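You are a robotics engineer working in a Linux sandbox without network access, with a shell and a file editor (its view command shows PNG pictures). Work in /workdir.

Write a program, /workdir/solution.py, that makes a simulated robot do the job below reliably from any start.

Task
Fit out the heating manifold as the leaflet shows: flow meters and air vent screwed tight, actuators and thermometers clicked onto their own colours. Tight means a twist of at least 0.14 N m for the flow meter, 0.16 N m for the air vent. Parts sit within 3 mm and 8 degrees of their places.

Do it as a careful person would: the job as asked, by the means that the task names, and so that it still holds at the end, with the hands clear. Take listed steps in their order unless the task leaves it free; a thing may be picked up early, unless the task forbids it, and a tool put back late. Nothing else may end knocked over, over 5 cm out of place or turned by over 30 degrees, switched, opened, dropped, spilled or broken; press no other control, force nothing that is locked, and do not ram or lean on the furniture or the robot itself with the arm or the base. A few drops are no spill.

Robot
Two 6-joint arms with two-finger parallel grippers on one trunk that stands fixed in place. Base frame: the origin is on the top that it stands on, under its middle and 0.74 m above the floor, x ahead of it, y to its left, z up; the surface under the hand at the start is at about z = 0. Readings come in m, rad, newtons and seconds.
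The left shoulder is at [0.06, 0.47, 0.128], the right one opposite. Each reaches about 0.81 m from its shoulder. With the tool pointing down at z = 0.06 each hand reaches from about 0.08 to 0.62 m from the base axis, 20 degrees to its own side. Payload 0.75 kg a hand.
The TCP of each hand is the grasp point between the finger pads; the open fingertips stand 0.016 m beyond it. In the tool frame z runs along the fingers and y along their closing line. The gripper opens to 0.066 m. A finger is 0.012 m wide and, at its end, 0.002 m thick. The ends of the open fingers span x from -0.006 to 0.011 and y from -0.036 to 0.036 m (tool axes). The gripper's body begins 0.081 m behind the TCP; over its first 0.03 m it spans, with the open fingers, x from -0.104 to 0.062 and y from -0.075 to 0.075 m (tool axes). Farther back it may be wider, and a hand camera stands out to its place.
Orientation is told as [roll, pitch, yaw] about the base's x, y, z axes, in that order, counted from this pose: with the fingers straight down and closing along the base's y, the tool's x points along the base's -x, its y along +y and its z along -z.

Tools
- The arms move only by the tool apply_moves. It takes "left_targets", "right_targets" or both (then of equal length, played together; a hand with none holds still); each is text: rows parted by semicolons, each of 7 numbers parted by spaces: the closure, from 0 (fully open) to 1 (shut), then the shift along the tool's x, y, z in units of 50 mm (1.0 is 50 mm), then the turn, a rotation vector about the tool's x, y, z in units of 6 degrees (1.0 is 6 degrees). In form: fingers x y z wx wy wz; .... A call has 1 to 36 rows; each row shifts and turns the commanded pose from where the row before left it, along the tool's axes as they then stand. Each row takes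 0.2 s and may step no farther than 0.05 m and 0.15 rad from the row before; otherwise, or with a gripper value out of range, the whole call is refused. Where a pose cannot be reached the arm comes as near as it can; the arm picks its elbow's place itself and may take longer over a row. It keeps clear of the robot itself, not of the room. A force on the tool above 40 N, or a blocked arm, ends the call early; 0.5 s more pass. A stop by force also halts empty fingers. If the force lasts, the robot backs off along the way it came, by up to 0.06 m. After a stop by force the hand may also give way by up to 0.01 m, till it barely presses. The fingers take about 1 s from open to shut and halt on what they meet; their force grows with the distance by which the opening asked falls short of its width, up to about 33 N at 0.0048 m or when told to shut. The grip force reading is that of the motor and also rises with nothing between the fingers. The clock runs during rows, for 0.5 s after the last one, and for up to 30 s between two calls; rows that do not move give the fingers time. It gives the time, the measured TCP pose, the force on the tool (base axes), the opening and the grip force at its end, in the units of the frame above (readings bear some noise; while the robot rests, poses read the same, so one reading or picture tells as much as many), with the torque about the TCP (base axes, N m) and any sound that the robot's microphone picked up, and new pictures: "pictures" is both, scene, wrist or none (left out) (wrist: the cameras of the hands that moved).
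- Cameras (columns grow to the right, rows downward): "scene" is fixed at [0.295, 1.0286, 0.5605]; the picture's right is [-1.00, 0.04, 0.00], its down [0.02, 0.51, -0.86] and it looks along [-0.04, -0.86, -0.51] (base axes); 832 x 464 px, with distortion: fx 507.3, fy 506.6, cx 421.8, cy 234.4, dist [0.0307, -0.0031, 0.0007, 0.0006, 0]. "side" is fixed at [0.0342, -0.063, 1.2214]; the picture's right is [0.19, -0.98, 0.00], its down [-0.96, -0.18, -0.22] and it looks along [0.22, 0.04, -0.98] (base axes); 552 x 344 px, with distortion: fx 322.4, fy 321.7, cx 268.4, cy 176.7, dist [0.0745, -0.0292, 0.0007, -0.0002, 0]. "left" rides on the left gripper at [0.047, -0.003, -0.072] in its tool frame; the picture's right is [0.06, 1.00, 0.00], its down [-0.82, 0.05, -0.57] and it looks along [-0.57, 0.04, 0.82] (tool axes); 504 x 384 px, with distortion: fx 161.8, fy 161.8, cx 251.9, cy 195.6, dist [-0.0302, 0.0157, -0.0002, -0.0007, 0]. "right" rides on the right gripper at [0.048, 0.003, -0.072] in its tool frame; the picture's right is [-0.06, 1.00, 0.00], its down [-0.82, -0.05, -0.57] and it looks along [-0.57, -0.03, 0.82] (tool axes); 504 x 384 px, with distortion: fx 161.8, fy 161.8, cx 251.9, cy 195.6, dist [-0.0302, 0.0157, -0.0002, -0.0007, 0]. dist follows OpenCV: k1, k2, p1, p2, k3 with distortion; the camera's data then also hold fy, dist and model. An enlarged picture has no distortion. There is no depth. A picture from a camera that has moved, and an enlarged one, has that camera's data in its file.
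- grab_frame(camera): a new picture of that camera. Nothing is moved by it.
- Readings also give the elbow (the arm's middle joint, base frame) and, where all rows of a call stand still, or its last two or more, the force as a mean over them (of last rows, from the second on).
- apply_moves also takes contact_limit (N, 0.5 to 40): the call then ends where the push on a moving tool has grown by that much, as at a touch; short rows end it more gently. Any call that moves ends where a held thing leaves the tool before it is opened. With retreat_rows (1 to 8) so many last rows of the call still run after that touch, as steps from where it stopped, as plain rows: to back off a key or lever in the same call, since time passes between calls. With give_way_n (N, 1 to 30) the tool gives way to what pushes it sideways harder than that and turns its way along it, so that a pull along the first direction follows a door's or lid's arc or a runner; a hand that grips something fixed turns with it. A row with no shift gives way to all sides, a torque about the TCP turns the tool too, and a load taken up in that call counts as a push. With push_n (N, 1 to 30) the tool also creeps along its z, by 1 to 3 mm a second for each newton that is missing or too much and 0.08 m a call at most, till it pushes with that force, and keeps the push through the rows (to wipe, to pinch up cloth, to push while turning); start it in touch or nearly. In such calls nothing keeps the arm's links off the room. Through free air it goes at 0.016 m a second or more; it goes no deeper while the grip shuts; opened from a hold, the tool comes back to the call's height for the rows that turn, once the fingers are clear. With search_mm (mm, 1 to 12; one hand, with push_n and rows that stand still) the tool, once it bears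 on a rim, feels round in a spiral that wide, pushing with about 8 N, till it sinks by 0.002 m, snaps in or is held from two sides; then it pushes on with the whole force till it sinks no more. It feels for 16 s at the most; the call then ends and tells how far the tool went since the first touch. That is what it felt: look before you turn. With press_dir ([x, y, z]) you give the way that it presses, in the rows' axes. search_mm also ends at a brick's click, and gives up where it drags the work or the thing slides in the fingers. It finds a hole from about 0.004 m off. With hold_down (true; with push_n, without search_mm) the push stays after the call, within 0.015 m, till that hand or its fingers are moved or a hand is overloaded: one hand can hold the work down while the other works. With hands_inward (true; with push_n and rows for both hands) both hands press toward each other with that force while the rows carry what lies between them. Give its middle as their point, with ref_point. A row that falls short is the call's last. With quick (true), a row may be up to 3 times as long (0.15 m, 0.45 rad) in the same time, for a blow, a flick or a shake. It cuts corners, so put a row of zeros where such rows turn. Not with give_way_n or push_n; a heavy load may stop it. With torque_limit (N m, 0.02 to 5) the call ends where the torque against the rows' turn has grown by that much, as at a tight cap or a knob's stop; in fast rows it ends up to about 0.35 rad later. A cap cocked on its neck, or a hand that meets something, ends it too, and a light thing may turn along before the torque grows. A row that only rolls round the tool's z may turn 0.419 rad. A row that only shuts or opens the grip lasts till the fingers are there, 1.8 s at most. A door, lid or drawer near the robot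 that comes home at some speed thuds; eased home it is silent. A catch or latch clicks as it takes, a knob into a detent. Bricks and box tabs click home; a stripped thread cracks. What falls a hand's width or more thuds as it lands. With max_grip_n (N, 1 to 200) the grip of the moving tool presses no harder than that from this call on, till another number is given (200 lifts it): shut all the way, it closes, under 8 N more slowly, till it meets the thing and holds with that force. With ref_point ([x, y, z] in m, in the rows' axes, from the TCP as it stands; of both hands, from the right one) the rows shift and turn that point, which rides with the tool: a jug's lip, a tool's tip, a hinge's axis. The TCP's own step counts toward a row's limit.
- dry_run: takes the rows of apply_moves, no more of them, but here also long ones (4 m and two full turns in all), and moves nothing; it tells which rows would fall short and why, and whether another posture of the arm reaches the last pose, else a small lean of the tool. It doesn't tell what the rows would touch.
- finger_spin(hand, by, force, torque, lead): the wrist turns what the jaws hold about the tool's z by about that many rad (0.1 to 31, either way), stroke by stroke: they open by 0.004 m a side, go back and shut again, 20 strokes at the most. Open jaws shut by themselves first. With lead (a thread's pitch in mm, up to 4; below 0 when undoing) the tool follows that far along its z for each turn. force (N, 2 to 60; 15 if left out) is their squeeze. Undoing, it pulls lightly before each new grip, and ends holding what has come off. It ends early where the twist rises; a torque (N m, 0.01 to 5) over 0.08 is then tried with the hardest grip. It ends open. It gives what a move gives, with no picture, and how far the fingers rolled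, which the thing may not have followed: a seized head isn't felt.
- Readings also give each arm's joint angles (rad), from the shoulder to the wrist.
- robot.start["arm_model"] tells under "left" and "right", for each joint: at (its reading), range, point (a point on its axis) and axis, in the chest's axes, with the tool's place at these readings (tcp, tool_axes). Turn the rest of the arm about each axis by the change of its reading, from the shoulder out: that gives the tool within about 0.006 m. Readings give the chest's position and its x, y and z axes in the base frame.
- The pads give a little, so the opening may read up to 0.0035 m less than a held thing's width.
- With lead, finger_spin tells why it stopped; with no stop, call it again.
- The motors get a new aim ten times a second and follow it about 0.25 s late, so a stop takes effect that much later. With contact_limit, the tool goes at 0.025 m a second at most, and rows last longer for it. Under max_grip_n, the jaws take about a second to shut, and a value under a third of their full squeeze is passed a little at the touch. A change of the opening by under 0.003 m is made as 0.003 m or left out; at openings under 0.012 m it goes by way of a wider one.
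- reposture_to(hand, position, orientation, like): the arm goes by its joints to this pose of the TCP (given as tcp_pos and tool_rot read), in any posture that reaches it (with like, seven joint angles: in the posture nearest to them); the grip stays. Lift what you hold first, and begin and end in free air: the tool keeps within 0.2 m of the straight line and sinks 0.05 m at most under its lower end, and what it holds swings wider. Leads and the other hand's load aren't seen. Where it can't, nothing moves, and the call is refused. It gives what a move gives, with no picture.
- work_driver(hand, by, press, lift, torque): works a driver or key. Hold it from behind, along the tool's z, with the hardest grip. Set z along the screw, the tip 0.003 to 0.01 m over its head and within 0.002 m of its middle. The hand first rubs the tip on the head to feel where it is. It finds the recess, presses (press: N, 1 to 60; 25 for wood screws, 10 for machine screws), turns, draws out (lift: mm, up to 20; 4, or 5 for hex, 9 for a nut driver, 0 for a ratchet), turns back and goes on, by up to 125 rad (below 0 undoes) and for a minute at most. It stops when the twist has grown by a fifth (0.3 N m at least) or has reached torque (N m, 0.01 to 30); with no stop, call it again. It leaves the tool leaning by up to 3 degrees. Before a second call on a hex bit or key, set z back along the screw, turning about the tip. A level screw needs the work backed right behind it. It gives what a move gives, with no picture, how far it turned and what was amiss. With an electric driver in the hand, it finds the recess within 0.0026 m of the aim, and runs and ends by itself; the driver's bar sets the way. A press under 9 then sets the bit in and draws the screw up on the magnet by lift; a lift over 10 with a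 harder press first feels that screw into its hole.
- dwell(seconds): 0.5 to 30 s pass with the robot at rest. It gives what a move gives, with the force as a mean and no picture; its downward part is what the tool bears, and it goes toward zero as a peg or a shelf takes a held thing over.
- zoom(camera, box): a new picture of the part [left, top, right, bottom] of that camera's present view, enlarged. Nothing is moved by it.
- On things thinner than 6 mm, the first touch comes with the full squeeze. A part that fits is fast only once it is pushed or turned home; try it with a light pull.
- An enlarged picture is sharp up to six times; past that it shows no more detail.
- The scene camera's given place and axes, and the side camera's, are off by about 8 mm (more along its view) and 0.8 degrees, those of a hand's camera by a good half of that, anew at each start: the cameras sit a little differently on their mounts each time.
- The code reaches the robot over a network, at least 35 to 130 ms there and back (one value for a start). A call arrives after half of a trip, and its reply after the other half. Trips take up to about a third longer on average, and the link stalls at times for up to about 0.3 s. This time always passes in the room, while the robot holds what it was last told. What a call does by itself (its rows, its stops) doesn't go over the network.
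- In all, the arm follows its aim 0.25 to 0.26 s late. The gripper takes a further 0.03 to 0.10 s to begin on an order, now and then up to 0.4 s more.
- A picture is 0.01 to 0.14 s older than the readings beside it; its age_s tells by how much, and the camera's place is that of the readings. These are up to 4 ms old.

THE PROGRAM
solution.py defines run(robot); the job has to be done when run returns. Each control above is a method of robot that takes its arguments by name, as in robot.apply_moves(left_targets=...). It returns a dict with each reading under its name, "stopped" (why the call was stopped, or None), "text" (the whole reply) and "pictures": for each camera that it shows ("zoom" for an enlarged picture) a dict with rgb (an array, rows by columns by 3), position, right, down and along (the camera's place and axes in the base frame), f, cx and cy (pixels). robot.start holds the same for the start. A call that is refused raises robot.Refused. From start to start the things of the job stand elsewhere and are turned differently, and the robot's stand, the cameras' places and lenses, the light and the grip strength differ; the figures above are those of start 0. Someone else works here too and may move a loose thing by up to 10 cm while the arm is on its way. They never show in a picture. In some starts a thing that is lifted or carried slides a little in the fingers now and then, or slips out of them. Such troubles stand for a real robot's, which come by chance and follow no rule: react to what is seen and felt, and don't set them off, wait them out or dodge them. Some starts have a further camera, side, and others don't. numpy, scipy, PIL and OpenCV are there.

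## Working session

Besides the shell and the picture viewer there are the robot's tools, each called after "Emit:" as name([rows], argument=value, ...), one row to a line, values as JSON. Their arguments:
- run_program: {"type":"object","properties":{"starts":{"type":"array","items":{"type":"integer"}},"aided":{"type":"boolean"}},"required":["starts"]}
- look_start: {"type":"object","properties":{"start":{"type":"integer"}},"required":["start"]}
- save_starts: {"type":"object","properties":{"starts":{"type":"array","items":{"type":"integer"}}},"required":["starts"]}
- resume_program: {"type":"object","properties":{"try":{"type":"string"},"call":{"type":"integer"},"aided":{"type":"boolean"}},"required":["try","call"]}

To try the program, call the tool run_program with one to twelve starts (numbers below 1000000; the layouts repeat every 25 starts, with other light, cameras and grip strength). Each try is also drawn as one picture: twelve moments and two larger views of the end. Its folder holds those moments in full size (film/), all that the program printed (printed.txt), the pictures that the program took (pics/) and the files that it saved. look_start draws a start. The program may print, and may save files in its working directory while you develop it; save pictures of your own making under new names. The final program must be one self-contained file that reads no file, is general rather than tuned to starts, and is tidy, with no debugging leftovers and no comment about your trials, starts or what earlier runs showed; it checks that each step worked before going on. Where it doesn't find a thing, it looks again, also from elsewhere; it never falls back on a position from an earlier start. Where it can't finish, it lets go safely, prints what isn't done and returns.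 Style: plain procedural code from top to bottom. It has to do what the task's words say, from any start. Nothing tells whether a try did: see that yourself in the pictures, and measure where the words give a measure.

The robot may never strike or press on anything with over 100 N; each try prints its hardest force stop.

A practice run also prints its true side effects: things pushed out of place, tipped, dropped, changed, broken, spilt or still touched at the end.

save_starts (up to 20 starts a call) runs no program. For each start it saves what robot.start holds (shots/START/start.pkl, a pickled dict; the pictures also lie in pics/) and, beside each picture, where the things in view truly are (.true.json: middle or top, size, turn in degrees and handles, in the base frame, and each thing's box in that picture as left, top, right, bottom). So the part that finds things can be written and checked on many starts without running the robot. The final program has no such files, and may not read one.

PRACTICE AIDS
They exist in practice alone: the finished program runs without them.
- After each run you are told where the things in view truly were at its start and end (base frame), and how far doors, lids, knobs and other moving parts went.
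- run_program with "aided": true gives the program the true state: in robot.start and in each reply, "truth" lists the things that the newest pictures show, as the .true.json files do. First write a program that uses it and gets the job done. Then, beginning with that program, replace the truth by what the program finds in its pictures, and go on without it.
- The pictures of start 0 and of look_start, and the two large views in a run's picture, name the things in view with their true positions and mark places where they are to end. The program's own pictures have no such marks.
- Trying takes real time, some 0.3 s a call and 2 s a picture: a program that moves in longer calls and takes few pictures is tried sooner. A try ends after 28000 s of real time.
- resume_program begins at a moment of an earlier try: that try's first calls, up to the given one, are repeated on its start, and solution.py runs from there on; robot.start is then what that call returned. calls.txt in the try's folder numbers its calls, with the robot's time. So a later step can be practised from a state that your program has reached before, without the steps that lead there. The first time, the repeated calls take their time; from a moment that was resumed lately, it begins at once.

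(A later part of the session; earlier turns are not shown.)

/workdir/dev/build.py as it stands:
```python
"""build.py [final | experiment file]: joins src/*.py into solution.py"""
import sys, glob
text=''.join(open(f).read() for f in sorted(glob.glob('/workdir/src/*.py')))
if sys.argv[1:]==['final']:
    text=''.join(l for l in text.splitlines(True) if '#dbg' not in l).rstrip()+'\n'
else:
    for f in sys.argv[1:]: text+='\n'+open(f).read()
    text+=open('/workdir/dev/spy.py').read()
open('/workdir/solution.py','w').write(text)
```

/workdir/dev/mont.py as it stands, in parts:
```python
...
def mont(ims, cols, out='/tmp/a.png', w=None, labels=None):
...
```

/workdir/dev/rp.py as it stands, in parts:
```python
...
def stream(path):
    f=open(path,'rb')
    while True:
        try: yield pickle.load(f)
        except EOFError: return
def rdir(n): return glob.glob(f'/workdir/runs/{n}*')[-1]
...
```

Emit:
resume_program(try="043_start77", call=264)

```text
start 77: the program ran to its end; ended at 651 s after 80 calls; force stops 0; side effects: none; picture: runs/054_start77/film.png
truly, at the start (base frame, m): locking collar middle [0.468, 0.12, 0.007], turned 55.0 degrees; locking collar middle [0.479, 0.218, 0.007], turned -104.0 degrees; locking collar middle [0.603, 0.359, 0.007], turned 32.0 degrees; locking collar middle [0.5, 0.327, 0.007], turned 23.0 degrees; valve insert middle [0.225, -0.276, 0.016], turned 170.0 degrees; valve insert middle [0.37, -0.424, 0.016], turned 83.0 degrees; valve insert middle [0.202, -0.113, 0.016], turned -29.0 degrees; valve insert middle [0.376, -0.249, 0.016], turned -144.0 degrees; yellow actuator middle [0.415, -0.331, 0.02], turned 61.0 degrees; blue actuator middle [0.397, -0.578, 0.02], turned -17.0 degrees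; green actuator middle [0.233, -0.549, 0.02], turned 142.0 degrees; orange actuator middle [0.481, -0.013, 0.02], turned -119.0 degrees; flow meter middle [0.19, 0.035, 0.011], turned -11.0 degrees; flow meter middle [0.383, 0.162, 0.011], turned 50.0 degrees; flow meter middle [0.098, 0.185, 0.011], turned 158.0 degrees; flow meter middle [0.336, 0.457, 0.011], turned -10.0 degrees
truly, at the end (base frame, m): locking collar middle [0.381, 0.104, 0.007], turned 58.0 degrees; locking collar middle [0.479, 0.218, 0.007], turned -104.0 degrees; locking collar middle [0.603, 0.359, 0.007], turned 32.0 degrees; locking collar middle [0.5, 0.327, 0.007], turned 23.0 degrees; valve insert middle [0.225, -0.276, 0.016], turned 170.0 degrees; valve insert middle [0.37, -0.424, 0.016], turned 83.0 degrees; valve insert middle [0.202, -0.113, 0.016], turned -29.0 degrees; valve insert middle [0.376, -0.249, 0.016], turned -144.0 degrees; yellow actuator middle [0.415, -0.331, 0.02], turned 61.0 degrees; blue actuator middle [0.397, -0.578, 0.02], turned -17.0 degrees; green actuator middle [0.233, -0.549, 0.02], turned 142.0 degrees; orange actuator middle [0.481, -0.013, 0.02], turned -119.0 degrees; flow meter middle [0.379, -0.076, 0.114], turned 171.0 degrees; flow meter middle [0.379, -0.131, 0.114], turned -52.0 degrees; flow meter middle [0.38, 0.034, 0.114], turned 50.0 degrees; flow meter middle [0.379, -0.021, 0.114], turned -167.0 degrees
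```

```bash
cd /workdir && for r in 052 053 054; do X="saved|again (valve|collar|blue|red|air|orange)|drag -1" ./lg $r 0 14 170 | head -22; echo; done
```

```text
[0] job (np.float64(0.00464757060602195), '/workdir/runs/039_start16/job_263.pkl')
[0] ===== flow meter 3 t 533.200 
[0] plan flow meter [-9. -9.] mount [1.06 2. ] pick [-1. -1.]
[0] drag 4.335 0.850 [array([-0.08, 0. , 0. ])] [-0.07 -0.25 -0.97]
[2] again flow meter 1.209 [0.84 212. 0.67 0. 0.06] [0.09 -0.04 1.03]
[2] found flow meter 0.421 [0.26 226. 0.38 0. -0.13] [278.03 113.12 18.09] [-0.76 0.52 0.39]
[3] settle [0.27 -2.07 -0.99]
[4] settle [-0.39 0.6 0.25]
[5] settle [0.93 -0.79 1.76]
[7] dragged [-76.3 0.93 0.36] [-80. 0. 0.] 0.020 [6.0, -8.0, -1.4]
[11] again flow meter 1.196 [0.77 247. 0.76 0. 0.71] [-0.3 0.82 -0.39]
[11] ===== flow meter 3 t 572.200 
[11] plan flow meter [0.91 1.89] mount [1.06 2. ] pick [1.86 1.54]
[11] -> 1.885 right [204.62 114.06 11.43] direct 0.025 [19.84 0. 21.3 ] -60.000 [0. 0. 1.] [380.3 -180.79 79.97]

[0] job (np.float64(0.006676369743431605), '/workdir/runs/040_start46/job_233.pkl')
[0] ===== flow meter 3 t 496.300 
[0] plan flow meter [-9. -9.] mount [2. 2.] pick [-1. -1.]
[0] drag 4.176 0.850 [array([0.12, -0.02, 0. ])] [0.1 -0.34 -0.94]
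[2] again flow meter 1.198 [0.79 258. 0.73 0. 0.48] [-0.19 0.37 1.49]
[3] settle [0.02 -0.49 0.02]
[4] settle [1.13 -0.79 1.67]
[5] settle [0.82 -0.7 1.58]
[7] > apply_moves {} stopped in row 5 (left hand): the held thing left the tool
[7] dragged [28.46 -4.8 -1.58] [118.97 -15.66 0. ] 0.000 [-1.1, 0.3, 1.6]
[11] again flow meter 1.171 [0.75 294. 0.75 0. 0.35] [-23.76 4.22 -0.52]
[11] ===== flow meter 3 t 522.500 
[11] plan flow meter [-9. -9.] mount [2. 2.] pick [-1. -1.]
[11] drag 4.422 0.850 [array([0.08, 0. , 0. ])] [0.17 -0.31 -0.94]
[13] again flow meter 1.230 [0.8 263. 0.77 0. 0.37] [-0.3 0.07 0.31]
[14] settle [-1.02 -0.89 -0.21]

[0] job (np.float64(0.004445141670066474), '/workdir/runs/043_start77/job_264.pkl')
[0] ===== flow meter 3 t 499.100 
[0] plan flow meter [-9. -9.] mount [1.94 2. ] pick [-1. -1.]
[0] drag 4.083 0.850 [array([0.08, 0. , 0. ])] [-0. -0.26 -0.97]
[2] again flow meter 1.272 [0.83 237. 0.79 0. 0.54] [-0.01 0.35 1.5 ]
[3] settle [0.39 0.26 -1.4 ]
[4] settle [0.13 -0.55 0.49]
[5] settle [-0.37 -0.78 2.23]
[6] settle [-0.46 -1.79 1.02]
[8] dragged [77.05 -4.6 0.54] [80. 0. 0.] 0.018 [-11.9, 5.1, 6.0]
[12] again flow meter 1.236 [0.78 283. 0.81 0. 0.79] [2.02 1.97 -0.1 ]
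[12] ===== flow meter 3 t 531.400 
[12] plan flow meter [-9. -9.] mount [1.94 2. ] pick [1.63 -1. ]
[12] -> 1.648 left [465. 159.76 12.73] staging 0.025 [22.42 0. 8.31] -97.500 [0.43 -0.89 -0.14] [125.09 90.85 16.18]
[14] again flow meter 1.224 [0.76 283. 0.81 0. 0.8 ] [-0.05 0.19 0.09]
```

```bash
cd /workdir && X="saved|again (valve|collar|blue|red|air|orange)|drag -1" ./lg 053 14 30 170 | head -22; cat > /tmp/t1.py <<'E'
calls=list(stream(rdir('053')+'/calls.pkl'))
for n in range(4,10): print(n,calls[n][2].get('left_finger_gap'),calls[n][2].get('left_gripper_force'),calls[n][2].get('left_tcp_pos'))
E
./rx /tmp/t1.py
```

```text
[14] settle [-1.02 -0.89 -0.21]
[15] settle [0.32 -0.27 0.59]
[16] settle [0.39 0.15 1.01]
[18] dragged [79.2 -5.95 0.27] [80. 0. 0.] 0.021 [-9.6, 1.7, 6.4]
[22] again flow meter 1.231 [0.79 271. 0.79 0. 0.74] [1.33 -0.83 0.08]
[22] ===== flow meter 3 t 554.400 
[22] plan flow meter [1.76 -9. ] mount [2. 2.] pick [1.88 -1. ]
[22] -> 1.761 left [449.26 292.48 12.5 ] direct 0.025 [19.84 0. 15.3 ] -60.000 [0. 0. 1.] [372.58 16.46 79.8 ]
[24] again flow meter 1.223 [0.78 300. 0.78 0. 0.64] [0.19 -0.39 -0.84]
[25] settle [-0.66 0.98 1.28]
[26] settle [1.07 -1.41 3.03]
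[27] settle [-0.19 -0.4 -0.75]
[28] gripped 23.200 33.100 [19.82 2.6 14.22] [-0.87 0.01 -0.5 ] [19.84 0. 15.3 ]
4 0.0215 0.0 [0.3572, 0.314, 0.0404]
5 0.0211 0.1 [0.3567, 0.3141, 0.0344]
6 0.0191 8.2 [0.3571, 0.3146, 0.0343]
7 0.0 25.3 [0.3855, 0.3099, 0.0325]
8 0.0 25.8 [0.3855, 0.3099, 0.0325]
9 0.0268 0.0 [0.3855, 0.3097, 0.0326]
```

```bash
cd /workdir && python3 dev/build.py && tail -5 solution.py
```

```text
    im = robot.zoom(camera='scene', box=[int(u[0] - half * 1.8), int(u[1] - half), int(u[0] + half * 1.8), int(u[1] + half)])['pictures']['zoom']['rgb']
    _os.makedirs('dbg', exist_ok=True); cv2.imwrite(f"dbg/{_D['n']:04d}_scene_{tag}.jpg", im[..., ::-1])
def st(arm, goal, thing=None):
    f = moved(thing or arm['held'], *tool_pose(arm)); r = arm['reply']; s = arm['side']
    return ','.join(f'{x:.1f}' for x in (f['foot'] - goal['foot']) * 1000) + f" t{np.degrees(angle_between(f['axis'], goal['axis'])):.1f} Fz{r.get(s + '_mean force', r[s + '_contact_force'])[2]:.0f}"
```

Emit:
run_program(starts=[85,86,87,88,89,90,91,92,93,94,95,96])

```text
start 85: the program ran to its end; ended at 1424 s after 776 calls; force stops 0; side effects: none; picture: runs/055_start85/film.png
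truly, at the start (base frame, m): locking collar middle [0.461, 0.436, 0.007], turned -121.0 degrees; locking collar middle [0.469, 0.368, 0.007], turned 77.0 degrees; locking collar middle [0.47, 0.529, 0.007], turned -7.0 degrees; locking collar middle [0.421, 0.318, 0.007], turned 11.0 degrees; valve insert middle [0.431, -0.218, 0.016], turned 78.0 degrees; valve insert middle [0.388, -0.254, 0.016], turned 14.0 degrees; valve insert middle [0.494, -0.227, 0.016], turned 65.0 degrees; valve insert middle [0.485, 0.026, 0.016], turned 50.0 degrees; yellow actuator middle [0.439, -0.397, 0.02], turned -52.0 degrees; blue actuator middle [0.484, -0.047, 0.02], turned -95.0 degrees; green actuator middle [0.175, -0.1, 0.02], turned -65.0 degrees; orange actuator middle [0.37, -0.172, 0.02], turned 15.0 degrees; flow meter middle [0.373, 0.609, 0.011], turned -66.0 degrees; flow meter middle [0.175, 0.34, 0.011], turned 84.0 degrees; flow meter middle [0.147, 0.614, 0.011], turned 139.0 degrees; flow meter middle [0.19, 0.111, 0.011], turned -52.0 degrees
truly, at the end (base frame, m): locking collar middle [0.378, 0.075, 0.113], turned 179.0 degrees; locking collar middle [0.378, 0.13, 0.113], turned 33.0 degrees; locking collar middle [0.378, 0.02, 0.113], turned -86.0 degrees; locking collar middle [0.378, 0.185, 0.113], turned -74.0 degrees; valve insert middle [0.268, 0.075, 0.095], turned 118.0 degrees; valve insert middle [0.269, 0.13, 0.095], turned 94.0 degrees; valve insert middle [0.268, 0.02, 0.096], turned 92.0 degrees; valve insert middle [0.269, 0.185, 0.095], turned 23.0 degrees; yellow actuator middle [0.268, 0.075, 0.108], turned -88.0 degrees; blue actuator middle [0.268, 0.185, 0.108], turned -64.0 degrees; green actuator middle [0.268, 0.13, 0.108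], turned -75.0 degrees; orange actuator middle [0.268, 0.02, 0.108], turned -91.0 degrees; flow meter middle [0.378, 0.13, 0.114], turned -144.0 degrees; flow meter middle [0.378, 0.075, 0.114], turned 162.0 degrees; flow meter middle [0.378, 0.185, 0.114], turned 24.0 degrees; flow meter middle [0.378, 0.02, 0.114], turned -143.0 degrees
The manifold is fitted out.

start 86: the program ran to its end; ended at 1543 s after 802 calls; force stops 0; side effects: none; picture: runs/055_start86/film.png
truly, at the start (base frame, m): locking collar middle [0.191, 0.564, 0.007], turned 103.0 degrees; locking collar middle [0.125, 0.204, 0.007], turned -167.0 degrees; locking collar middle [0.47, 0.376, 0.007], turned -61.0 degrees; locking collar middle [0.483, 0.137, 0.007], turned -62.0 degrees; valve insert middle [0.314, -0.435, 0.016], turned 178.0 degrees; valve insert middle [0.437, -0.257, 0.016], turned -12.0 degrees; valve insert middle [0.119, -0.237, 0.016], turned -84.0 degrees; valve insert middle [0.504, -0.326, 0.016], turned 57.0 degrees; yellow actuator middle [0.53, -0.208, 0.02], turned 162.0 degrees; blue actuator middle [0.21, -0.252, 0.02], turned 173.0 degrees; green actuator middle [0.394, -0.178, 0.02], turned 15.0 degrees; orange actuator middle [0.126, -0.137, 0.02], turned -17.0 degrees; flow meter middle [0.607, 0.408, 0.011], turned 17.0 degrees; flow meter middle [0.209, 0.463, 0.011], turned 144.0 degrees; flow meter middle [0.485, 0.447, 0.011], turned -166.0 degrees; flow meter middle [0.152, 0.061, 0.011], turned 31.0 degrees
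truly, at the end (base frame, m): locking collar middle [0.379, 0.021, 0.113], turned -167.0 degrees; locking collar middle [0.378, 0.185, 0.113], turned -147.0 degrees; locking collar middle [0.379, 0.075, 0.113], turned -107.0 degrees; locking collar middle [0.378, 0.131, 0.113], turned -46.0 degrees; valve insert middle [0.269, 0.129, 0.095], turned -86.0 degrees; valve insert middle [0.269, 0.185, 0.095], turned -82.0 degrees; valve insert middle [0.269, 0.02, 0.095], turned -98.0 degrees; valve insert middle [0.269, 0.076, 0.097], turned 40.0 degrees; yellow actuator middle [0.269, 0.075, 0.108], turned -91.0 degrees; blue actuator middle [0.268, 0.185, 0.108], turned -101.0 degrees; green actuator middle [0.269, 0.13, 0.108], turned -137.0 degrees; orange actuator middle [0.269, 0.02, 0.108], turned -91.0 degrees; flow meter middle [0.379, 0.13, 0.114], turned -161.0 degrees; flow meter middle [0.379, 0.02, 0.114], turned -123.0 degrees; flow meter middle [0.378, 0.185, 0.114], turned 56.0 degrees; flow meter middle [0.379, 0.075, 0.114], turned -69.0 degrees
The manifold is fitted out.

start 87: the program ran to its end; ended at 1440 s after 722 calls; force stops 0; side effects: none; picture: runs/055_start87/film.png
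truly, at the start (base frame, m): locking collar middle [0.501, 0.14, 0.007], turned -175.0 degrees; locking collar middle [0.44, 0.444, 0.007], turned -85.0 degrees; locking collar middle [0.223, 0.331, 0.007], turned -89.0 degrees; locking collar middle [0.493, 0.47, 0.007], turned -107.0 degrees; valve insert middle [0.135, -0.205, 0.016], turned 0.0 degrees; valve insert middle [0.328, -0.331, 0.016], turned 19.0 degrees; valve insert middle [0.185, -0.184, 0.016], turned 85.0 degrees; valve insert middle [0.458, -0.498, 0.016], turned -59.0 degrees; yellow actuator middle [0.472, -0.226, 0.02], turned 37.0 degrees; blue actuator middle [0.38, -0.246, 0.02], turned 93.0 degrees; green actuator middle [0.461, -0.069, 0.02], turned -8.0 degrees; orange actuator middle [0.586, -0.37, 0.02], turned 145.0 degrees; flow meter middle [0.412, 0.519, 0.011], turned -127.0 degrees; flow meter middle [0.48, 0.087, 0.011], turned 66.0 degrees; flow meter middle [0.463, 0.383, 0.011], turned 115.0 degrees; flow meter middle [0.434, 0.291, 0.011], turned 116.0 degrees
truly, at the end (base frame, m): locking collar middle [0.379, 0.031, 0.113], turned 164.0 degrees; locking collar middle [0.379, -0.079, 0.113], turned 125.0 degrees; locking collar middle [0.379, -0.024, 0.113], turned -61.0 degrees; locking collar middle [0.379, 0.086, 0.113], turned -168.0 degrees; valve insert middle [0.269, 0.086, 0.095], turned -2.0 degrees; valve insert middle [0.27, -0.079, 0.096], turned 173.0 degrees; valve insert middle [0.27, -0.025, 0.095], turned 20.0 degrees; yellow actuator middle [0.269, -0.024, 0.108], turned -75.0 degrees; blue actuator middle [0.269, 0.086, 0.108], turned 76.0 degrees; green actuator middle [0.269, 0.031, 0.108], turned 81.0 degrees; orange actuator middle [0.269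, -0.079, 0.108], turned -76.0 degrees; flow meter middle [0.379, -0.024, 0.114], turned -158.0 degrees; flow meter middle [0.379, -0.079, 0.114], turned 173.0 degrees; flow meter middle [0.379, 0.031, 0.114], turned -179.0 degrees; flow meter middle [0.379, 0.086, 0.114], turned 92.0 degrees; air vent middle [0.379, -0.137, 0.113], turned 108.0 degrees
The manifold is fitted out.

start 88: the program ran to its end; ended at 1556 s after 835 calls; force stops 0; side effects: none; picture: runs/055_start88/film.png
truly, at the start (base frame, m): locking collar middle [0.603, 0.256, 0.007], turned -60.0 degrees; locking collar middle [0.47, 0.33, 0.007], turned 34.0 degrees; locking collar middle [0.126, 0.116, 0.007], turned 166.0 degrees; locking collar middle [0.281, 0.429, 0.007], turned -44.0 degrees; valve insert middle [0.463, -0.589, 0.016], turned -101.0 degrees; valve insert middle [0.207, -0.282, 0.016], turned -92.0 degrees; valve insert middle [0.393, -0.476, 0.016], turned -144.0 degrees; valve insert middle [0.445, -0.321, 0.016], turned 83.0 degrees; yellow actuator middle [0.203, -0.462, 0.02], turned -161.0 degrees; blue actuator middle [0.49, -0.512, 0.02], turned -89.0 degrees; green actuator middle [0.475, -0.212, 0.02], turned -43.0 degrees; orange actuator middle [0.51, -0.435, 0.02], turned -139.0 degrees; flow meter middle [0.404, 0.408, 0.011], turned -142.0 degrees; flow meter middle [0.136, 0.051, 0.011], turned 156.0 degrees; flow meter middle [0.553, 0.23, 0.011], turned -90.0 degrees; flow meter middle [0.168, 0.333, 0.011], turned 149.0 degrees
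truly, at the end (base frame, m): locking collar middle [0.38, -0.016, 0.113], turned -105.0 degrees; locking collar middle [0.378, -0.181, 0.113], turned -26.0 degrees; locking collar middle [0.378, -0.072, 0.113], turned 149.0 degrees; locking collar middle [0.379, -0.126, 0.113], turned -7.0 degrees; valve insert middle [0.27, -0.015, 0.095], turned -35.0 degrees; valve insert middle [0.268, -0.126, 0.095], turned -76.0 degrees; valve insert middle [0.268, -0.181, 0.096], turned -91.0 degrees; valve insert middle [0.269, -0.07, 0.095], turned 106.0 degrees; yellow actuator middle [0.268, -0.125, 0.108], turned -98.0 degrees; blue actuator middle [0.269, -0.015, 0.108], turned -89.0 degrees; green actuator middle [0.269, -0.07, 0.108], turned -73.0 degrees; orange actuator middle [0.268, -0.18, 0.108], turned -104.0 degrees; flow meter middle [0.379, -0.016, 0.114], turned 102.0 degrees; flow meter middle [0.379, -0.071, 0.114], turned -152.0 degrees; flow meter middle [0.378, -0.126, 0.114], turned -43.0 degrees; flow meter middle [0.378, -0.181, 0.114], turned -31.0 degrees
The manifold is fitted out.

start 89: the program ran to its end; ended at 1421 s after 750 calls; force stops 0; side effects: none; picture: runs/055_start89/film.png
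truly, at the start (base frame, m): locking collar middle [0.184, 0.296, 0.007], turned 86.0 degrees; locking collar middle [0.434, 0.122, 0.007], turned -153.0 degrees; locking collar middle [0.055, 0.172, 0.007], turned 104.0 degrees; locking collar middle [0.431, 0.218, 0.007], turned 160.0 degrees; valve insert middle [0.297, -0.358, 0.016], turned -61.0 degrees; valve insert middle [0.438, -0.392, 0.016], turned 83.0 degrees; valve insert middle [0.404, -0.324, 0.016], turned 179.0 degrees; valve insert middle [0.114, -0.249, 0.016], turned -6.0 degrees; yellow actuator middle [0.481, -0.316, 0.02], turned -23.0 degrees; blue actuator middle [0.511, -0.418, 0.02], turned 95.0 degrees; green actuator middle [0.418, -0.212, 0.02], turned 41.0 degrees; orange actuator middle [0.326, -0.288, 0.02], turned -90.0 degrees; flow meter middle [0.335, 0.156, 0.011], turned 50.0 degrees; flow meter middle [0.095, -0.016, 0.011], turned 115.0 degrees; flow meter middle [0.508, 0.343, 0.011], turned 155.0 degrees; flow meter middle [0.433, -0.021, 0.011], turned 101.0 degrees
truly, at the end (base frame, m): locking collar middle [0.328, -0.074, 0.113], turned -169.0 degrees; locking collar middle [0.327, -0.019, 0.113], turned -111.0 degrees; locking collar middle [0.328, -0.129, 0.113], turned 46.0 degrees; locking collar middle [0.327, 0.037, 0.113], turned 135.0 degrees; valve insert middle [0.217, 0.034, 0.096], turned -11.0 degrees; valve insert middle [0.217, -0.019, 0.095], turned 135.0 degrees; valve insert middle [0.218, -0.075, 0.095], turned -123.0 degrees; valve insert middle [0.218, -0.13, 0.096], turned -19.0 degrees; yellow actuator middle [0.218, -0.075, 0.108], turned -89.0 degrees; blue actuator middle [0.217, 0.035, 0.108], turned -135.0 degrees; green actuator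 middle [0.217, -0.02, 0.108], turned -150.0 degrees; orange actuator middle [0.218, -0.13, 0.108], turned -90.0 degrees; flow meter middle [0.328, -0.129, 0.114], turned 158.0 degrees; flow meter middle [0.327, 0.036, 0.114], turned 36.0 degrees; flow meter middle [0.327, -0.019, 0.114], turned 158.0 degrees; flow meter middle [0.328, -0.074, 0.114], turned -163.0 degrees
The manifold is fitted out.

start 90: the program ran to its end; ended at 1714 s after 888 calls; force stops 0; side effects: none; picture: runs/055_start90/film.png
truly, at the start (base frame, m): locking collar middle [0.436, 0.402, 0.007], turned -174.0 degrees; locking collar middle [0.495, 0.422, 0.007], turned -137.0 degrees; locking collar middle [0.437, 0.323, 0.007], turned -71.0 degrees; locking collar middle [0.221, 0.221, 0.007], turned 130.0 degrees; valve insert middle [0.469, -0.116, 0.016], turned 173.0 degrees; valve insert middle [0.448, -0.167, 0.016], turned 88.0 degrees; valve insert middle [0.338, -0.467, 0.016], turned -91.0 degrees; valve insert middle [0.323, -0.532, 0.016], turned 102.0 degrees; yellow actuator middle [0.462, -0.039, 0.02], turned 124.0 degrees; blue actuator middle [0.118, -0.33, 0.02], turned -1.0 degrees; green actuator middle [0.186, -0.157, 0.02], turned -1.0 degrees; orange actuator middle [0.415, -0.347, 0.02], turned 78.0 degrees; flow meter middle [0.139, 0.333, 0.011], turned 121.0 degrees; flow meter middle [0.47, 0.16, 0.011], turned -9.0 degrees; flow meter middle [0.464, 0.255, 0.011], turned 68.0 degrees; flow meter middle [0.154, 0.051, 0.011], turned 148.0 degrees
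truly, at the end (base frame, m): locking collar middle [0.38, 0.084, 0.113], turned 135.0 degrees; locking collar middle [0.379, 0.029, 0.113], turned 131.0 degrees; locking collar middle [0.379, -0.027, 0.113], turned -113.0 degrees; locking collar middle [0.378, -0.081, 0.113], turned 160.0 degrees; valve insert middle [0.269, -0.025, 0.095], turned 121.0 degrees; valve insert middle [0.269, -0.08, 0.095], turned 19.0 degrees; valve insert middle [0.27, 0.084, 0.095], turned -28.0 degrees; valve insert middle [0.269, 0.029, 0.095], turned -169.0 degrees; yellow actuator middle [0.269, -0.025, 0.108], turned 175.0 degrees; blue actuator middle [0.27, 0.085, 0.108], turned -59.0 degrees; green actuator middle [0.269, 0.03, 0.108], turned -158.0 degrees; orange actuator middle [0.268, -0.08, 0.108], turned -89.0 degrees; flow meter middle [0.378, -0.082, 0.114], turned 170.0 degrees; flow meter middle [0.379, 0.028, 0.114], turned 173.0 degrees; flow meter middle [0.38, 0.083, 0.114], turned -135.0 degrees; flow meter middle [0.379, -0.027, 0.114], turned 128.0 degrees
The manifold is fitted out.

start 91: the program ran to its end; ended at 1520 s after 821 calls; force stops 0; side effects: none; picture: runs/055_start91/film.png
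truly, at the start (base frame, m): locking collar middle [0.522, 0.296, 0.007], turned -106.0 degrees; locking collar middle [0.555, 0.229, 0.007], turned 30.0 degrees; locking collar middle [0.439, 0.155, 0.007], turned 146.0 degrees; locking collar middle [0.552, 0.169, 0.007], turned 158.0 degrees; valve insert middle [0.375, -0.31, 0.016], turned 35.0 degrees; valve insert middle [0.121, -0.315, 0.016], turned 69.0 degrees; valve insert middle [0.177, -0.06, 0.016], turned -23.0 degrees; valve insert middle [0.374, -0.481, 0.016], turned -128.0 degrees; yellow actuator middle [0.49, -0.271, 0.02], turned -65.0 degrees; blue actuator middle [0.47, -0.517, 0.02], turned 42.0 degrees; green actuator middle [0.191, -0.172, 0.02], turned -163.0 degrees; orange actuator middle [0.473, -0.176, 0.02], turned -113.0 degrees; flow meter middle [0.17, 0.228, 0.011], turned 161.0 degrees; flow meter middle [0.283, 0.114, 0.011], turned 163.0 degrees; flow meter middle [0.513, 0.01, 0.011], turned -3.0 degrees; flow meter middle [0.17, 0.374, 0.011], turned -65.0 degrees
truly, at the end (base frame, m): locking collar middle [0.38, -0.126, 0.113], turned 156.0 degrees; locking collar middle [0.38, -0.072, 0.113], turned -40.0 degrees; locking collar middle [0.379, -0.182, 0.113], turned 154.0 degrees; locking collar middle [0.381, -0.016, 0.113], turned 140.0 degrees; valve insert middle [0.27, -0.125, 0.095], turned 28.0 degrees; valve insert middle [0.269, -0.18, 0.095], turned 175.0 degrees; valve insert middle [0.271, -0.016, 0.096], turned -41.0 degrees; valve insert middle [0.271, -0.07, 0.095], turned -59.0 degrees; yellow actuator middle [0.27, -0.126, 0.108], turned -91.0 degrees; blue actuator middle [0.271, -0.016, 0.108], turned -92.0 degrees; green actuator middle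 [0.27, -0.071, 0.108], turned -94.0 degrees; orange actuator middle [0.269, -0.181, 0.108], turned -73.0 degrees; flow meter middle [0.381, -0.017, 0.114], turned 55.0 degrees; flow meter middle [0.379, -0.182, 0.114], turned -22.0 degrees; flow meter middle [0.38, -0.127, 0.114], turned -51.0 degrees; flow meter middle [0.38, -0.072, 0.114], turned 174.0 degrees
The manifold is fitted out.

start 92: the program ran to its end; ended at 1419 s after 741 calls; force stops 0; side effects: none; picture: runs/055_start92/film.png
truly, at the start (base frame, m): locking collar middle [0.538, 0.329, 0.007], turned 171.0 degrees; locking collar middle [0.448, 0.091, 0.007], turned 87.0 degrees; locking collar middle [0.45, 0.281, 0.007], turned 126.0 degrees; locking collar middle [0.464, 0.041, 0.007], turned 44.0 degrees; valve insert middle [0.427, -0.5, 0.016], turned -67.0 degrees; valve insert middle [0.435, -0.314, 0.016], turned 17.0 degrees; valve insert middle [0.442, -0.272, 0.016], turned -60.0 degrees; valve insert middle [0.414, -0.457, 0.016], turned 109.0 degrees; yellow actuator middle [0.146, -0.321, 0.02], turned 10.0 degrees; blue actuator middle [0.353, -0.319, 0.02], turned 10.0 degrees; green actuator middle [0.512, -0.482, 0.02], turned -89.0 degrees; orange actuator middle [0.408, -0.219, 0.02], turned -175.0 degrees; flow meter middle [0.456, 0.379, 0.011], turned 166.0 degrees; flow meter middle [0.336, 0.21, 0.011], turned 129.0 degrees; flow meter middle [0.389, 0.484, 0.011], turned -38.0 degrees; flow meter middle [0.156, 0.222, 0.011], turned 118.0 degrees
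truly, at the end (base frame, m): locking collar middle [0.38, 0.031, 0.113], turned 134.0 degrees; locking collar middle [0.379, -0.024, 0.113], turned 138.0 degrees; locking collar middle [0.378, 0.087, 0.113], turned 88.0 degrees; locking collar middle [0.38, -0.079, 0.113], turned 56.0 degrees; valve insert middle [0.269, 0.03, 0.095], turned -2.0 degrees; valve insert middle [0.27, -0.024, 0.097], turned 28.0 degrees; valve insert middle [0.27, -0.079, 0.095], turned -59.0 degrees; yellow actuator middle [0.27, -0.025, 0.108], turned -92.0 degrees; blue actuator middle [0.269, 0.085, 0.108], turned -76.0 degrees; green actuator middle [0.269, 0.03, 0.108], turned -172.0 degrees; orange actuator middle [0.27, -0.08, 0.108], turned -65.0 degrees; flow meter middle [0.38, -0.024, 0.114], turned -152.0 degrees; flow meter middle [0.38, -0.079, 0.114], turned -167.0 degrees; flow meter middle [0.379, 0.031, 0.114], turned -149.0 degrees; flow meter middle [0.379, 0.086, 0.114], turned 81.0 degrees; air vent middle [0.38, -0.137, 0.113], turned 121.0 degrees
The manifold is fitted out.

start 93: the program ran to its end; ended at 1683 s after 877 calls; force stops 0; side effects: none; picture: runs/055_start93/film.png
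truly, at the start (base frame, m): locking collar middle [0.216, 0.539, 0.007], turned 131.0 degrees; locking collar middle [0.208, 0.222, 0.007], turned -85.0 degrees; locking collar middle [0.109, 0.298, 0.007], turned -139.0 degrees; locking collar middle [0.506, 0.126, 0.007], turned -21.0 degrees; valve insert middle [0.313, -0.539, 0.016], turned 147.0 degrees; valve insert middle [0.494, -0.172, 0.016], turned -5.0 degrees; valve insert middle [0.442, -0.063, 0.016], turned 23.0 degrees; valve insert middle [0.183, -0.111, 0.016], turned 118.0 degrees; yellow actuator middle [0.54, -0.312, 0.02], turned -147.0 degrees; blue actuator middle [0.076, -0.175, 0.02], turned -57.0 degrees; green actuator middle [0.452, -0.442, 0.02], turned 160.0 degrees; orange actuator middle [0.421, -0.357, 0.02], turned 141.0 degrees; flow meter middle [0.126, 0.156, 0.011], turned 56.0 degrees; flow meter middle [0.201, 0.344, 0.011], turned 93.0 degrees; flow meter middle [0.196, 0.085, 0.011], turned -145.0 degrees; flow meter middle [0.366, 0.209, 0.011], turned 168.0 degrees
truly, at the end (base frame, m): locking collar middle [0.379, -0.081, 0.113], turned 149.0 degrees; locking collar middle [0.379, 0.029, 0.113], turned -75.0 degrees; locking collar middle [0.378, -0.025, 0.113], turned -28.0 degrees; locking collar middle [0.379, 0.085, 0.113], turned -39.0 degrees; valve insert middle [0.269, -0.024, 0.095], turned -140.0 degrees; valve insert middle [0.269, 0.029, 0.095], turned 19.0 degrees; valve insert middle [0.27, 0.085, 0.095], turned 125.0 degrees; yellow actuator middle [0.269, -0.025, 0.108], turned -89.0 degrees; blue actuator middle [0.27, 0.085, 0.108], turned -86.0 degrees; green actuator middle [0.269, 0.03, 0.108], turned -136.0 degrees; orange actuator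 middle [0.268, -0.08, 0.108], turned -90.0 degrees; flow meter middle [0.38, 0.084, 0.114], turned 59.0 degrees; flow meter middle [0.379, 0.029, 0.114], turned -8.0 degrees; flow meter middle [0.379, -0.026, 0.114], turned -132.0 degrees; flow meter middle [0.378, -0.081, 0.114], turned -171.0 degrees; air vent middle [0.378, -0.139, 0.113], turned 114.0 degrees
The manifold is fitted out.

start 94: the program ran to its end; ended at 1451 s after 781 calls; force stops 0; side effects: none; picture: runs/055_start94/film.png
truly, at the start (base frame, m): locking collar middle [0.406, 0.225, 0.007], turned 160.0 degrees; locking collar middle [0.417, 0.126, 0.007], turned -23.0 degrees; locking collar middle [0.084, 0.313, 0.007], turned 79.0 degrees; locking collar middle [0.48, 0.53, 0.007], turned -95.0 degrees; valve insert middle [0.326, -0.434, 0.016], turned -174.0 degrees; valve insert middle [0.306, -0.197, 0.016], turned 165.0 degrees; valve insert middle [0.277, -0.345, 0.016], turned 65.0 degrees; valve insert middle [0.175, -0.277, 0.016], turned -105.0 degrees; yellow actuator middle [0.399, -0.178, 0.02], turned -4.0 degrees; blue actuator middle [0.439, -0.116, 0.02], turned -175.0 degrees; green actuator middle [0.451, -0.295, 0.02], turned 136.0 degrees; orange actuator middle [0.087, 0.051, 0.02], turned -102.0 degrees; flow meter middle [0.541, 0.418, 0.011], turned 109.0 degrees; flow meter middle [0.066, 0.193, 0.011], turned -171.0 degrees; flow meter middle [0.318, 0.575, 0.011], turned 127.0 degrees; flow meter middle [0.383, 0.355, 0.011], turned -109.0 degrees
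truly, at the end (base frame, m): locking collar middle [0.331, 0.028, 0.113], turned 147.0 degrees; locking collar middle [0.328, 0.139, 0.113], turned -34.0 degrees; locking collar middle [0.331, -0.027, 0.113], turned -177.0 degrees; locking collar middle [0.329, 0.084, 0.113], turned -122.0 degrees; valve insert middle [0.221, -0.029, 0.096], turned -162.0 degrees; valve insert middle [0.219, 0.136, 0.095], turned -46.0 degrees; yellow actuator middle [0.22, 0.027, 0.108], turned -78.0 degrees; blue actuator middle [0.219, 0.137, 0.108], turned 104.0 degrees; green actuator middle [0.22, 0.082, 0.108], turned -135.0 degrees; orange actuator middle [0.221, -0.028, 0.108], turned -96.0 degrees; flow meter middle [0.33, 0.028, 0.114], turned -157.0 degrees; flow meter middle [0.33, 0.083, 0.114], turned -162.0 degrees; flow meter middle [0.331, -0.027, 0.114], turned -164.0 degrees; flow meter middle [0.329, 0.138, 0.114], turned 55.0 degrees; air vent middle [0.332, -0.085, 0.113], turned -176.0 degrees; red thermometer middle [0.328, 0.193, 0.092], turned 144.0 degrees
The manifold is fitted out.

start 95: the program ran to its end; ended at 1749 s after 920 calls; force stops 0; side effects: none; picture: runs/055_start95/film.png
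truly, at the start (base frame, m): locking collar middle [0.467, 0.061, 0.007], turned 62.0 degrees; locking collar middle [0.282, 0.49, 0.007], turned -67.0 degrees; locking collar middle [0.472, 0.181, 0.007], turned 131.0 degrees; locking collar middle [0.508, 0.392, 0.007], turned -146.0 degrees; valve insert middle [0.163, -0.041, 0.016], turned -126.0 degrees; valve insert middle [0.468, -0.005, 0.016], turned 124.0 degrees; valve insert middle [0.223, -0.204, 0.016], turned -176.0 degrees; valve insert middle [0.346, -0.55, 0.016], turned -64.0 degrees; yellow actuator middle [0.407, -0.461, 0.02], turned 17.0 degrees; blue actuator middle [0.091, -0.248, 0.02], turned -153.0 degrees; green actuator middle [0.391, -0.283, 0.02], turned -87.0 degrees; orange actuator middle [0.499, -0.307, 0.02], turned 136.0 degrees; flow meter middle [0.529, 0.19, 0.011], turned 153.0 degrees; flow meter middle [0.126, 0.199, 0.011], turned 157.0 degrees; flow meter middle [0.175, 0.388, 0.011], turned 13.0 degrees; flow meter middle [0.14, 0.093, 0.011], turned 88.0 degrees
truly, at the end (base frame, m): locking collar middle [0.378, -0.026, 0.113], turned 117.0 degrees; locking collar middle [0.379, 0.029, 0.113], turned -121.0 degrees; locking collar middle [0.379, 0.084, 0.113], turned 108.0 degrees; locking collar middle [0.379, -0.081, 0.113], turned -134.0 degrees; valve insert middle [0.269, -0.025, 0.095], turned -146.0 degrees; valve insert middle [0.269, -0.08, 0.095], turned 81.0 degrees; valve insert middle [0.269, 0.03, 0.095], turned -152.0 degrees; valve insert middle [0.269, 0.085, 0.095], turned 3.0 degrees; yellow actuator middle [0.268, -0.025, 0.108], turned -92.0 degrees; blue actuator middle [0.269, 0.085, 0.108], turned -44.0 degrees; green actuator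 middle [0.269, 0.03, 0.108], turned -134.0 degrees; orange actuator middle [0.268, -0.08, 0.108], turned -91.0 degrees; flow meter middle [0.379, 0.084, 0.114], turned -153.0 degrees; flow meter middle [0.379, 0.029, 0.114], turned -142.0 degrees; flow meter middle [0.378, -0.081, 0.114], turned 146.0 degrees; flow meter middle [0.378, -0.026, 0.114], turned -162.0 degrees
The manifold is fitted out.

start 96: the program ran to its end; ended at 1511 s after 802 calls; force stops 0; side effects: none; picture: runs/055_start96/film.png
truly, at the start (base frame, m): locking collar middle [0.311, 0.629, 0.007], turned 65.0 degrees; locking collar middle [0.45, 0.377, 0.007], turned 137.0 degrees; locking collar middle [0.212, 0.459, 0.007], turned -74.0 degrees; locking collar middle [0.437, 0.58, 0.007], turned -16.0 degrees; valve insert middle [0.359, -0.114, 0.016], turned 143.0 degrees; valve insert middle [0.194, 0.015, 0.016], turned 87.0 degrees; valve insert middle [0.446, 0.03, 0.016], turned -172.0 degrees; valve insert middle [0.36, -0.173, 0.016], turned 123.0 degrees; yellow actuator middle [0.326, -0.457, 0.02], turned -158.0 degrees; blue actuator middle [0.498, -0.051, 0.02], turned -111.0 degrees; green actuator middle [0.43, -0.122, 0.02], turned 4.0 degrees; orange actuator middle [0.134, -0.121, 0.02], turned -72.0 degrees; flow meter middle [0.563, 0.365, 0.011], turned -92.0 degrees; flow meter middle [0.475, 0.258, 0.011], turned 79.0 degrees; flow meter middle [0.369, 0.303, 0.011], turned 17.0 degrees; flow meter middle [0.448, 0.472, 0.011], turned 30.0 degrees
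truly, at the end (base frame, m): locking collar middle [0.379, 0.075, 0.113], turned -17.0 degrees; locking collar middle [0.38, 0.13, 0.113], turned 98.0 degrees; locking collar middle [0.38, 0.02, 0.113], turned 59.0 degrees; locking collar middle [0.38, 0.185, 0.113], turned -85.0 degrees; valve insert middle [0.27, 0.074, 0.095], turned 135.0 degrees; valve insert middle [0.269, 0.185, 0.095], turned 49.0 degrees; valve insert middle [0.27, 0.02, 0.096], turned -134.0 degrees; valve insert middle [0.27, 0.129, 0.095], turned 117.0 degrees; yellow actuator middle [0.27, 0.075, 0.108], turned -61.0 degrees; blue actuator middle [0.269, 0.185, 0.108], turned -132.0 degrees; green actuator middle [0.27, 0.13, 0.108], turned -149.0 degrees; orange actuator middle [0.27, 0.02, 0.108], turned -74.0 degrees; flow meter middle [0.38, 0.13, 0.114], turned -144.0 degrees; flow meter middle [0.38, 0.075, 0.114], turned -159.0 degrees; flow meter middle [0.38, 0.02, 0.114], turned -154.0 degrees; flow meter middle [0.379, 0.185, 0.114], turned 37.0 degrees
The manifold is fitted out.
```

```bash
cd /workdir; cat sm; ./sm 055 | cut -c1-200 | head -120
```

```text
#!/usr/bin/env python3
# summary of runs: one token per action, mishaps spelled out
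import sys,glob,re
for pat in sys.argv[1:]:
  for d in sorted(glob.glob('/workdir/runs/'+pat+'*')):
    L=open(d+'/out.txt').read().splitlines(); out=[]; last=None; cur=''
    steps=[l for l in L if '=====' in l]
    taps=sum(' above ' in l for l in L); stag=sum('staging' in l for l in L); press=sum('push 6 0' in l for l in L)
    tw=[np for np in (re.findall(r'[-\d.]+',l.split('twists')[1]) for l in L if 'twists' in l)]
    print(d.split('/')[-1], 'prep',steps[0].split(' t ')[1].split()[0] if steps else None,'acts',len(steps),'taps',taps,'staging',stag,'twists',' '.join(t[-1] for t in tw),'|',L[-1][:50])
    for l in steps:
        m=re.match(r'(\[\d+\]) ===== (.*) t ([\d.]+) (.+)',l)
        if m: print('    ',m[1],m[2],':',m[4][:110])
    for l in L:
        if '   >' in l and 'torque grew' not in l and 'heard: snap' not in l: print('    ',re.sub(r'; the commanded.*| +>|apply_moves \{\}','',l)[:130])
055_start85 prep 216.900 acts 29 taps 20 staging 1 twists 0.28 0.37 0.27 0.31 0.31 | [776] real s 1485.410 cpu 90.446
     [622] blue actuator 4 : the part is not seen where it was
     [201]  left hand out of reach, approached as far as the arm can: row 1 (row 1: the arm would meet the robot's body; short by 0.004
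055_start86 prep 248.100 acts 33 taps 19 staging 2 twists 0.3 0.29 0.34 0.34 0.32 | [802] real s 1541.823 cpu 114.395
     [411] collar 3 : the part does not lie as it was thought to
     [494] valve insert 4 : the hand does not get to its place
055_start87 prep 194.200 acts 29 taps 19 staging 3 twists 0.24 0.28 0.33 0.27 0.38 | [722] real s 1515.250 cpu 97.222
     [466] valve insert 5 : the part is not seen where it was
055_start88 prep 217.500 acts 35 taps 21 staging 6 twists 0.28 0.32 0.37 0.28 0.33 | [835] real s 1575.139 cpu 109.652
     [467] air vent 8 : the part does not lie as it was thought to
     [774] red thermometer 9 : no grasp brings it to its place
055_start89 prep 208.500 acts 29 taps 21 staging 1 twists 0.43 0.26 0.24 0.26 0.33 | [750] real s 1440.735 cpu 96.963
     [94] flow meter 0 : the part does not lie as it was thought to
     [149] flow meter 1 : the part does not lie as it was thought to
055_start90 prep 199.900 acts 46 taps 22 staging 8 twists 0.28 0.3 0.32 0.24 0.34 | [888] real s 1805.074 cpu 117.647
     [86] flow meter 0 : the part does not lie as it was thought to
     [226] flow meter 2 : the arm was stopped on its way: stopped in row 11 (left hand): the held thing left the tool; the commanded pos
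     [292] flow meter 3 : the part is not in the fingers as it should be
     [385] collar 1 : the part is not seen where it was
     [811] red thermometer 9 : the part is not in the fingers as it should be
     [817] red thermometer 9 : the part does not lie as it was thought to
     [820] red thermometer 9 : the part does not lie as it was thought to
     [226]  heard: thud | stopped in row 11 (left hand): the held thing left the tool
     [292]  stopped in row 5 (left hand): the held thing left the tool
     [811]  stopped in row 6 (left hand): the held thing left the tool
055_start91 prep 186.200 acts 33 taps 22 staging 4 twists 0.35 0.26 0.38 0.38 0.33 | [821] real s 1566.957 cpu 118.750
     [266] flow meter 3 : no grasp brings it to its place
     [276]  stopped in row 7 (left hand): the held thing left the tool
055_start92 prep 202.700 acts 34 taps 19 staging 3 twists 0.33 0.45 0.28 0.3 0.32 | [741] real s 1441.875 cpu 129.160
     [268] flow meter 3 : no grasp brings it to its place
     [413] collar 3 : the part is not seen where it was
     [607] green actuator 5 : the part is not in the fingers as it should be
     [607]  stopped in row 6 (right hand): the held thing left the tool
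055_start93 prep 228.500 acts 38 taps 22 staging 3 twists 0.28 0.32 0.3 0.3 0.33 | [877] real s 1748.030 cpu 128.572
     [289] flow meter 3 : no grasp brings it to its place
     [304] flow meter 3 : no grasp brings it to its place
     [322] flow meter 3 : the part does not lie as it was thought to
     [316]  stopped in row 7 (left hand): the held thing left the tool
055_start94 prep 193.600 acts 31 taps 21 staging 2 twists 0.31 0.32 0.3 0.3 0.32 | [781] real s 1586.786 cpu 106.190
     [337] collar 2 : the fingers do not find the part
055_start95 prep 230.200 acts 35 taps 29 staging 2 twists 0.31 0.29 0.24 0.3 0.3 | [920] real s 1855.809 cpu 116.073
     [612] blue actuator 4 : the part is not seen where it was
     [713] blue actuator 4 : the part does not go in
     [833] red thermometer 9 : the part does not lie as it was thought to
     [844] red thermometer 9 : no grasp brings it to its place
055_start96 prep 190.800 acts 32 taps 25 staging 0 twists 0.24 0.32 0.24 0.32 0.36 | [802] real s 1648.541 cpu 119.064
     [233] flow meter 3 : no grasp brings it to its place
     [660] yellow actuator 6 : the hand does not get to its place
     [241]  stopped in row 5 (left hand): the held thing left the tool
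     [658]  right hand out of reach, approached as far as the arm can: row 2 (row 2: the arm would meet the robot's body; short by 0.01
     [659]  right hand out of reach, approached as far as the arm can: row 1 (row 1: the arm would meet the robot's body; short by 0.00
     [660]  right hand out of reach, approached as far as the arm can: row 1 (row 1: the arm would meet the robot's body; short by 0.00
```

```bash
cd /workdir && ls runs/055_start85 | grep -v job_; ls runs/055_start85/film; cat dev/mont.py
```

```text
calls.pkl
calls.txt
dbg
film
film.png
out.txt
pics
printed.txt
solution.py
views.pkl
00_0s.png
01_48s.png
02_102s.png
03_158s.png
04_229s.png
05_320s.png
06_498s.png
07_687s.png
08_848s.png
09_995s.png
10_1231s.png
11_1424s.png
import sys, cv2, numpy as np
def mont(ims, cols, out='/tmp/a.png', w=None, labels=None):
    ims=[cv2.imread(i) if isinstance(i,str) else i for i in ims]
    w=w or ims[0].shape[1]
    ims=[cv2.resize(i,(w,int(round(i.shape[0]*w/i.shape[1]))),interpolation=cv2.INTER_AREA) for i in ims]
    h=max(i.shape[0] for i in ims)
    ims=[np.vstack([i,np.zeros((h-i.shape[0],w,3),np.uint8)]) for i in ims]
    if labels:
        for i,l in zip(ims,labels): cv2.putText(i,l,(3,13),0,.45,(0,0,0),3); cv2.putText(i,l,(3,13),0,.45,(0,255,255),1)
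    while len(ims)%cols: ims.append(np.zeros_like(ims[0]))
    cv2.imwrite(out,np.vstack([np.hstack(ims[r:r+cols]) for r in range(0,len(ims),cols)]))
if __name__=='__main__':
    cols=int(sys.argv[1]); w=int(sys.argv[2]); fs=sys.argv[3:]
    mont(fs,cols,w=w,labels=[f.split('/')[-1][:-4] for f in fs])
def plot(x,y,title='',line=False,size=260):
    im=np.full((size,size,3),255,np.uint8); x,y=np.array(x,float),np.array(y,float)
    u=np.int32(np.column_stack([20+(x-x.min())/(np.ptp(x)+1e-9)*(size-30),size-20-(y-y.min())/(np.ptp(y)+1e-9)*(size-45)]))
    if line: cv2.polylines(im,[u],False,(200,180,150),1)
    for p in u: cv2.circle(im,tuple(map(int,p)),2,(160,0,0),-1)
    cv2.putText(im,f'{title} y {y.min():.2f}..{y.max():.2f}',(3,12),0,.4,(0,0,0)); cv2.putText(im,f'x {x.min():.1f}..{x.max():.1f}',(3,size-4),0,.4,(0,0,0)); cv2.rectangle(im,(0,0),(size,size),(0,0,0)); return im
```

```bash
cd /workdir && cat > dev/ends.py <<'E'
import sys,glob,cv2,numpy as np
sys.path.insert(0,'/workdir/dev')
from mont import mont
ims=[];lab=[]
for d in sorted(glob.glob('/workdir/runs/'+sys.argv[1]+'_*'),key=lambda d:int(d.split('start')[1])):
    im=cv2.imread(sorted(glob.glob(d+'/film/*.png'))[-1]); ims.append(im); lab.append(d.split('_')[1])
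print(ims[0].shape, cv2.imread(d+'/film.png').shape)
h,w=ims[0].shape[:2]
mont([cv2.resize(i[int(h*.2):int(h*.62),int(w*.38):int(w*.64)],None,fx=2,fy=2,interpolation=cv2.INTER_CUBIC) for i in ims],4,labels=lab)
E
python3 dev/ends.py 055
```

```text
(400, 640, 3) (1000, 1280, 3)
```

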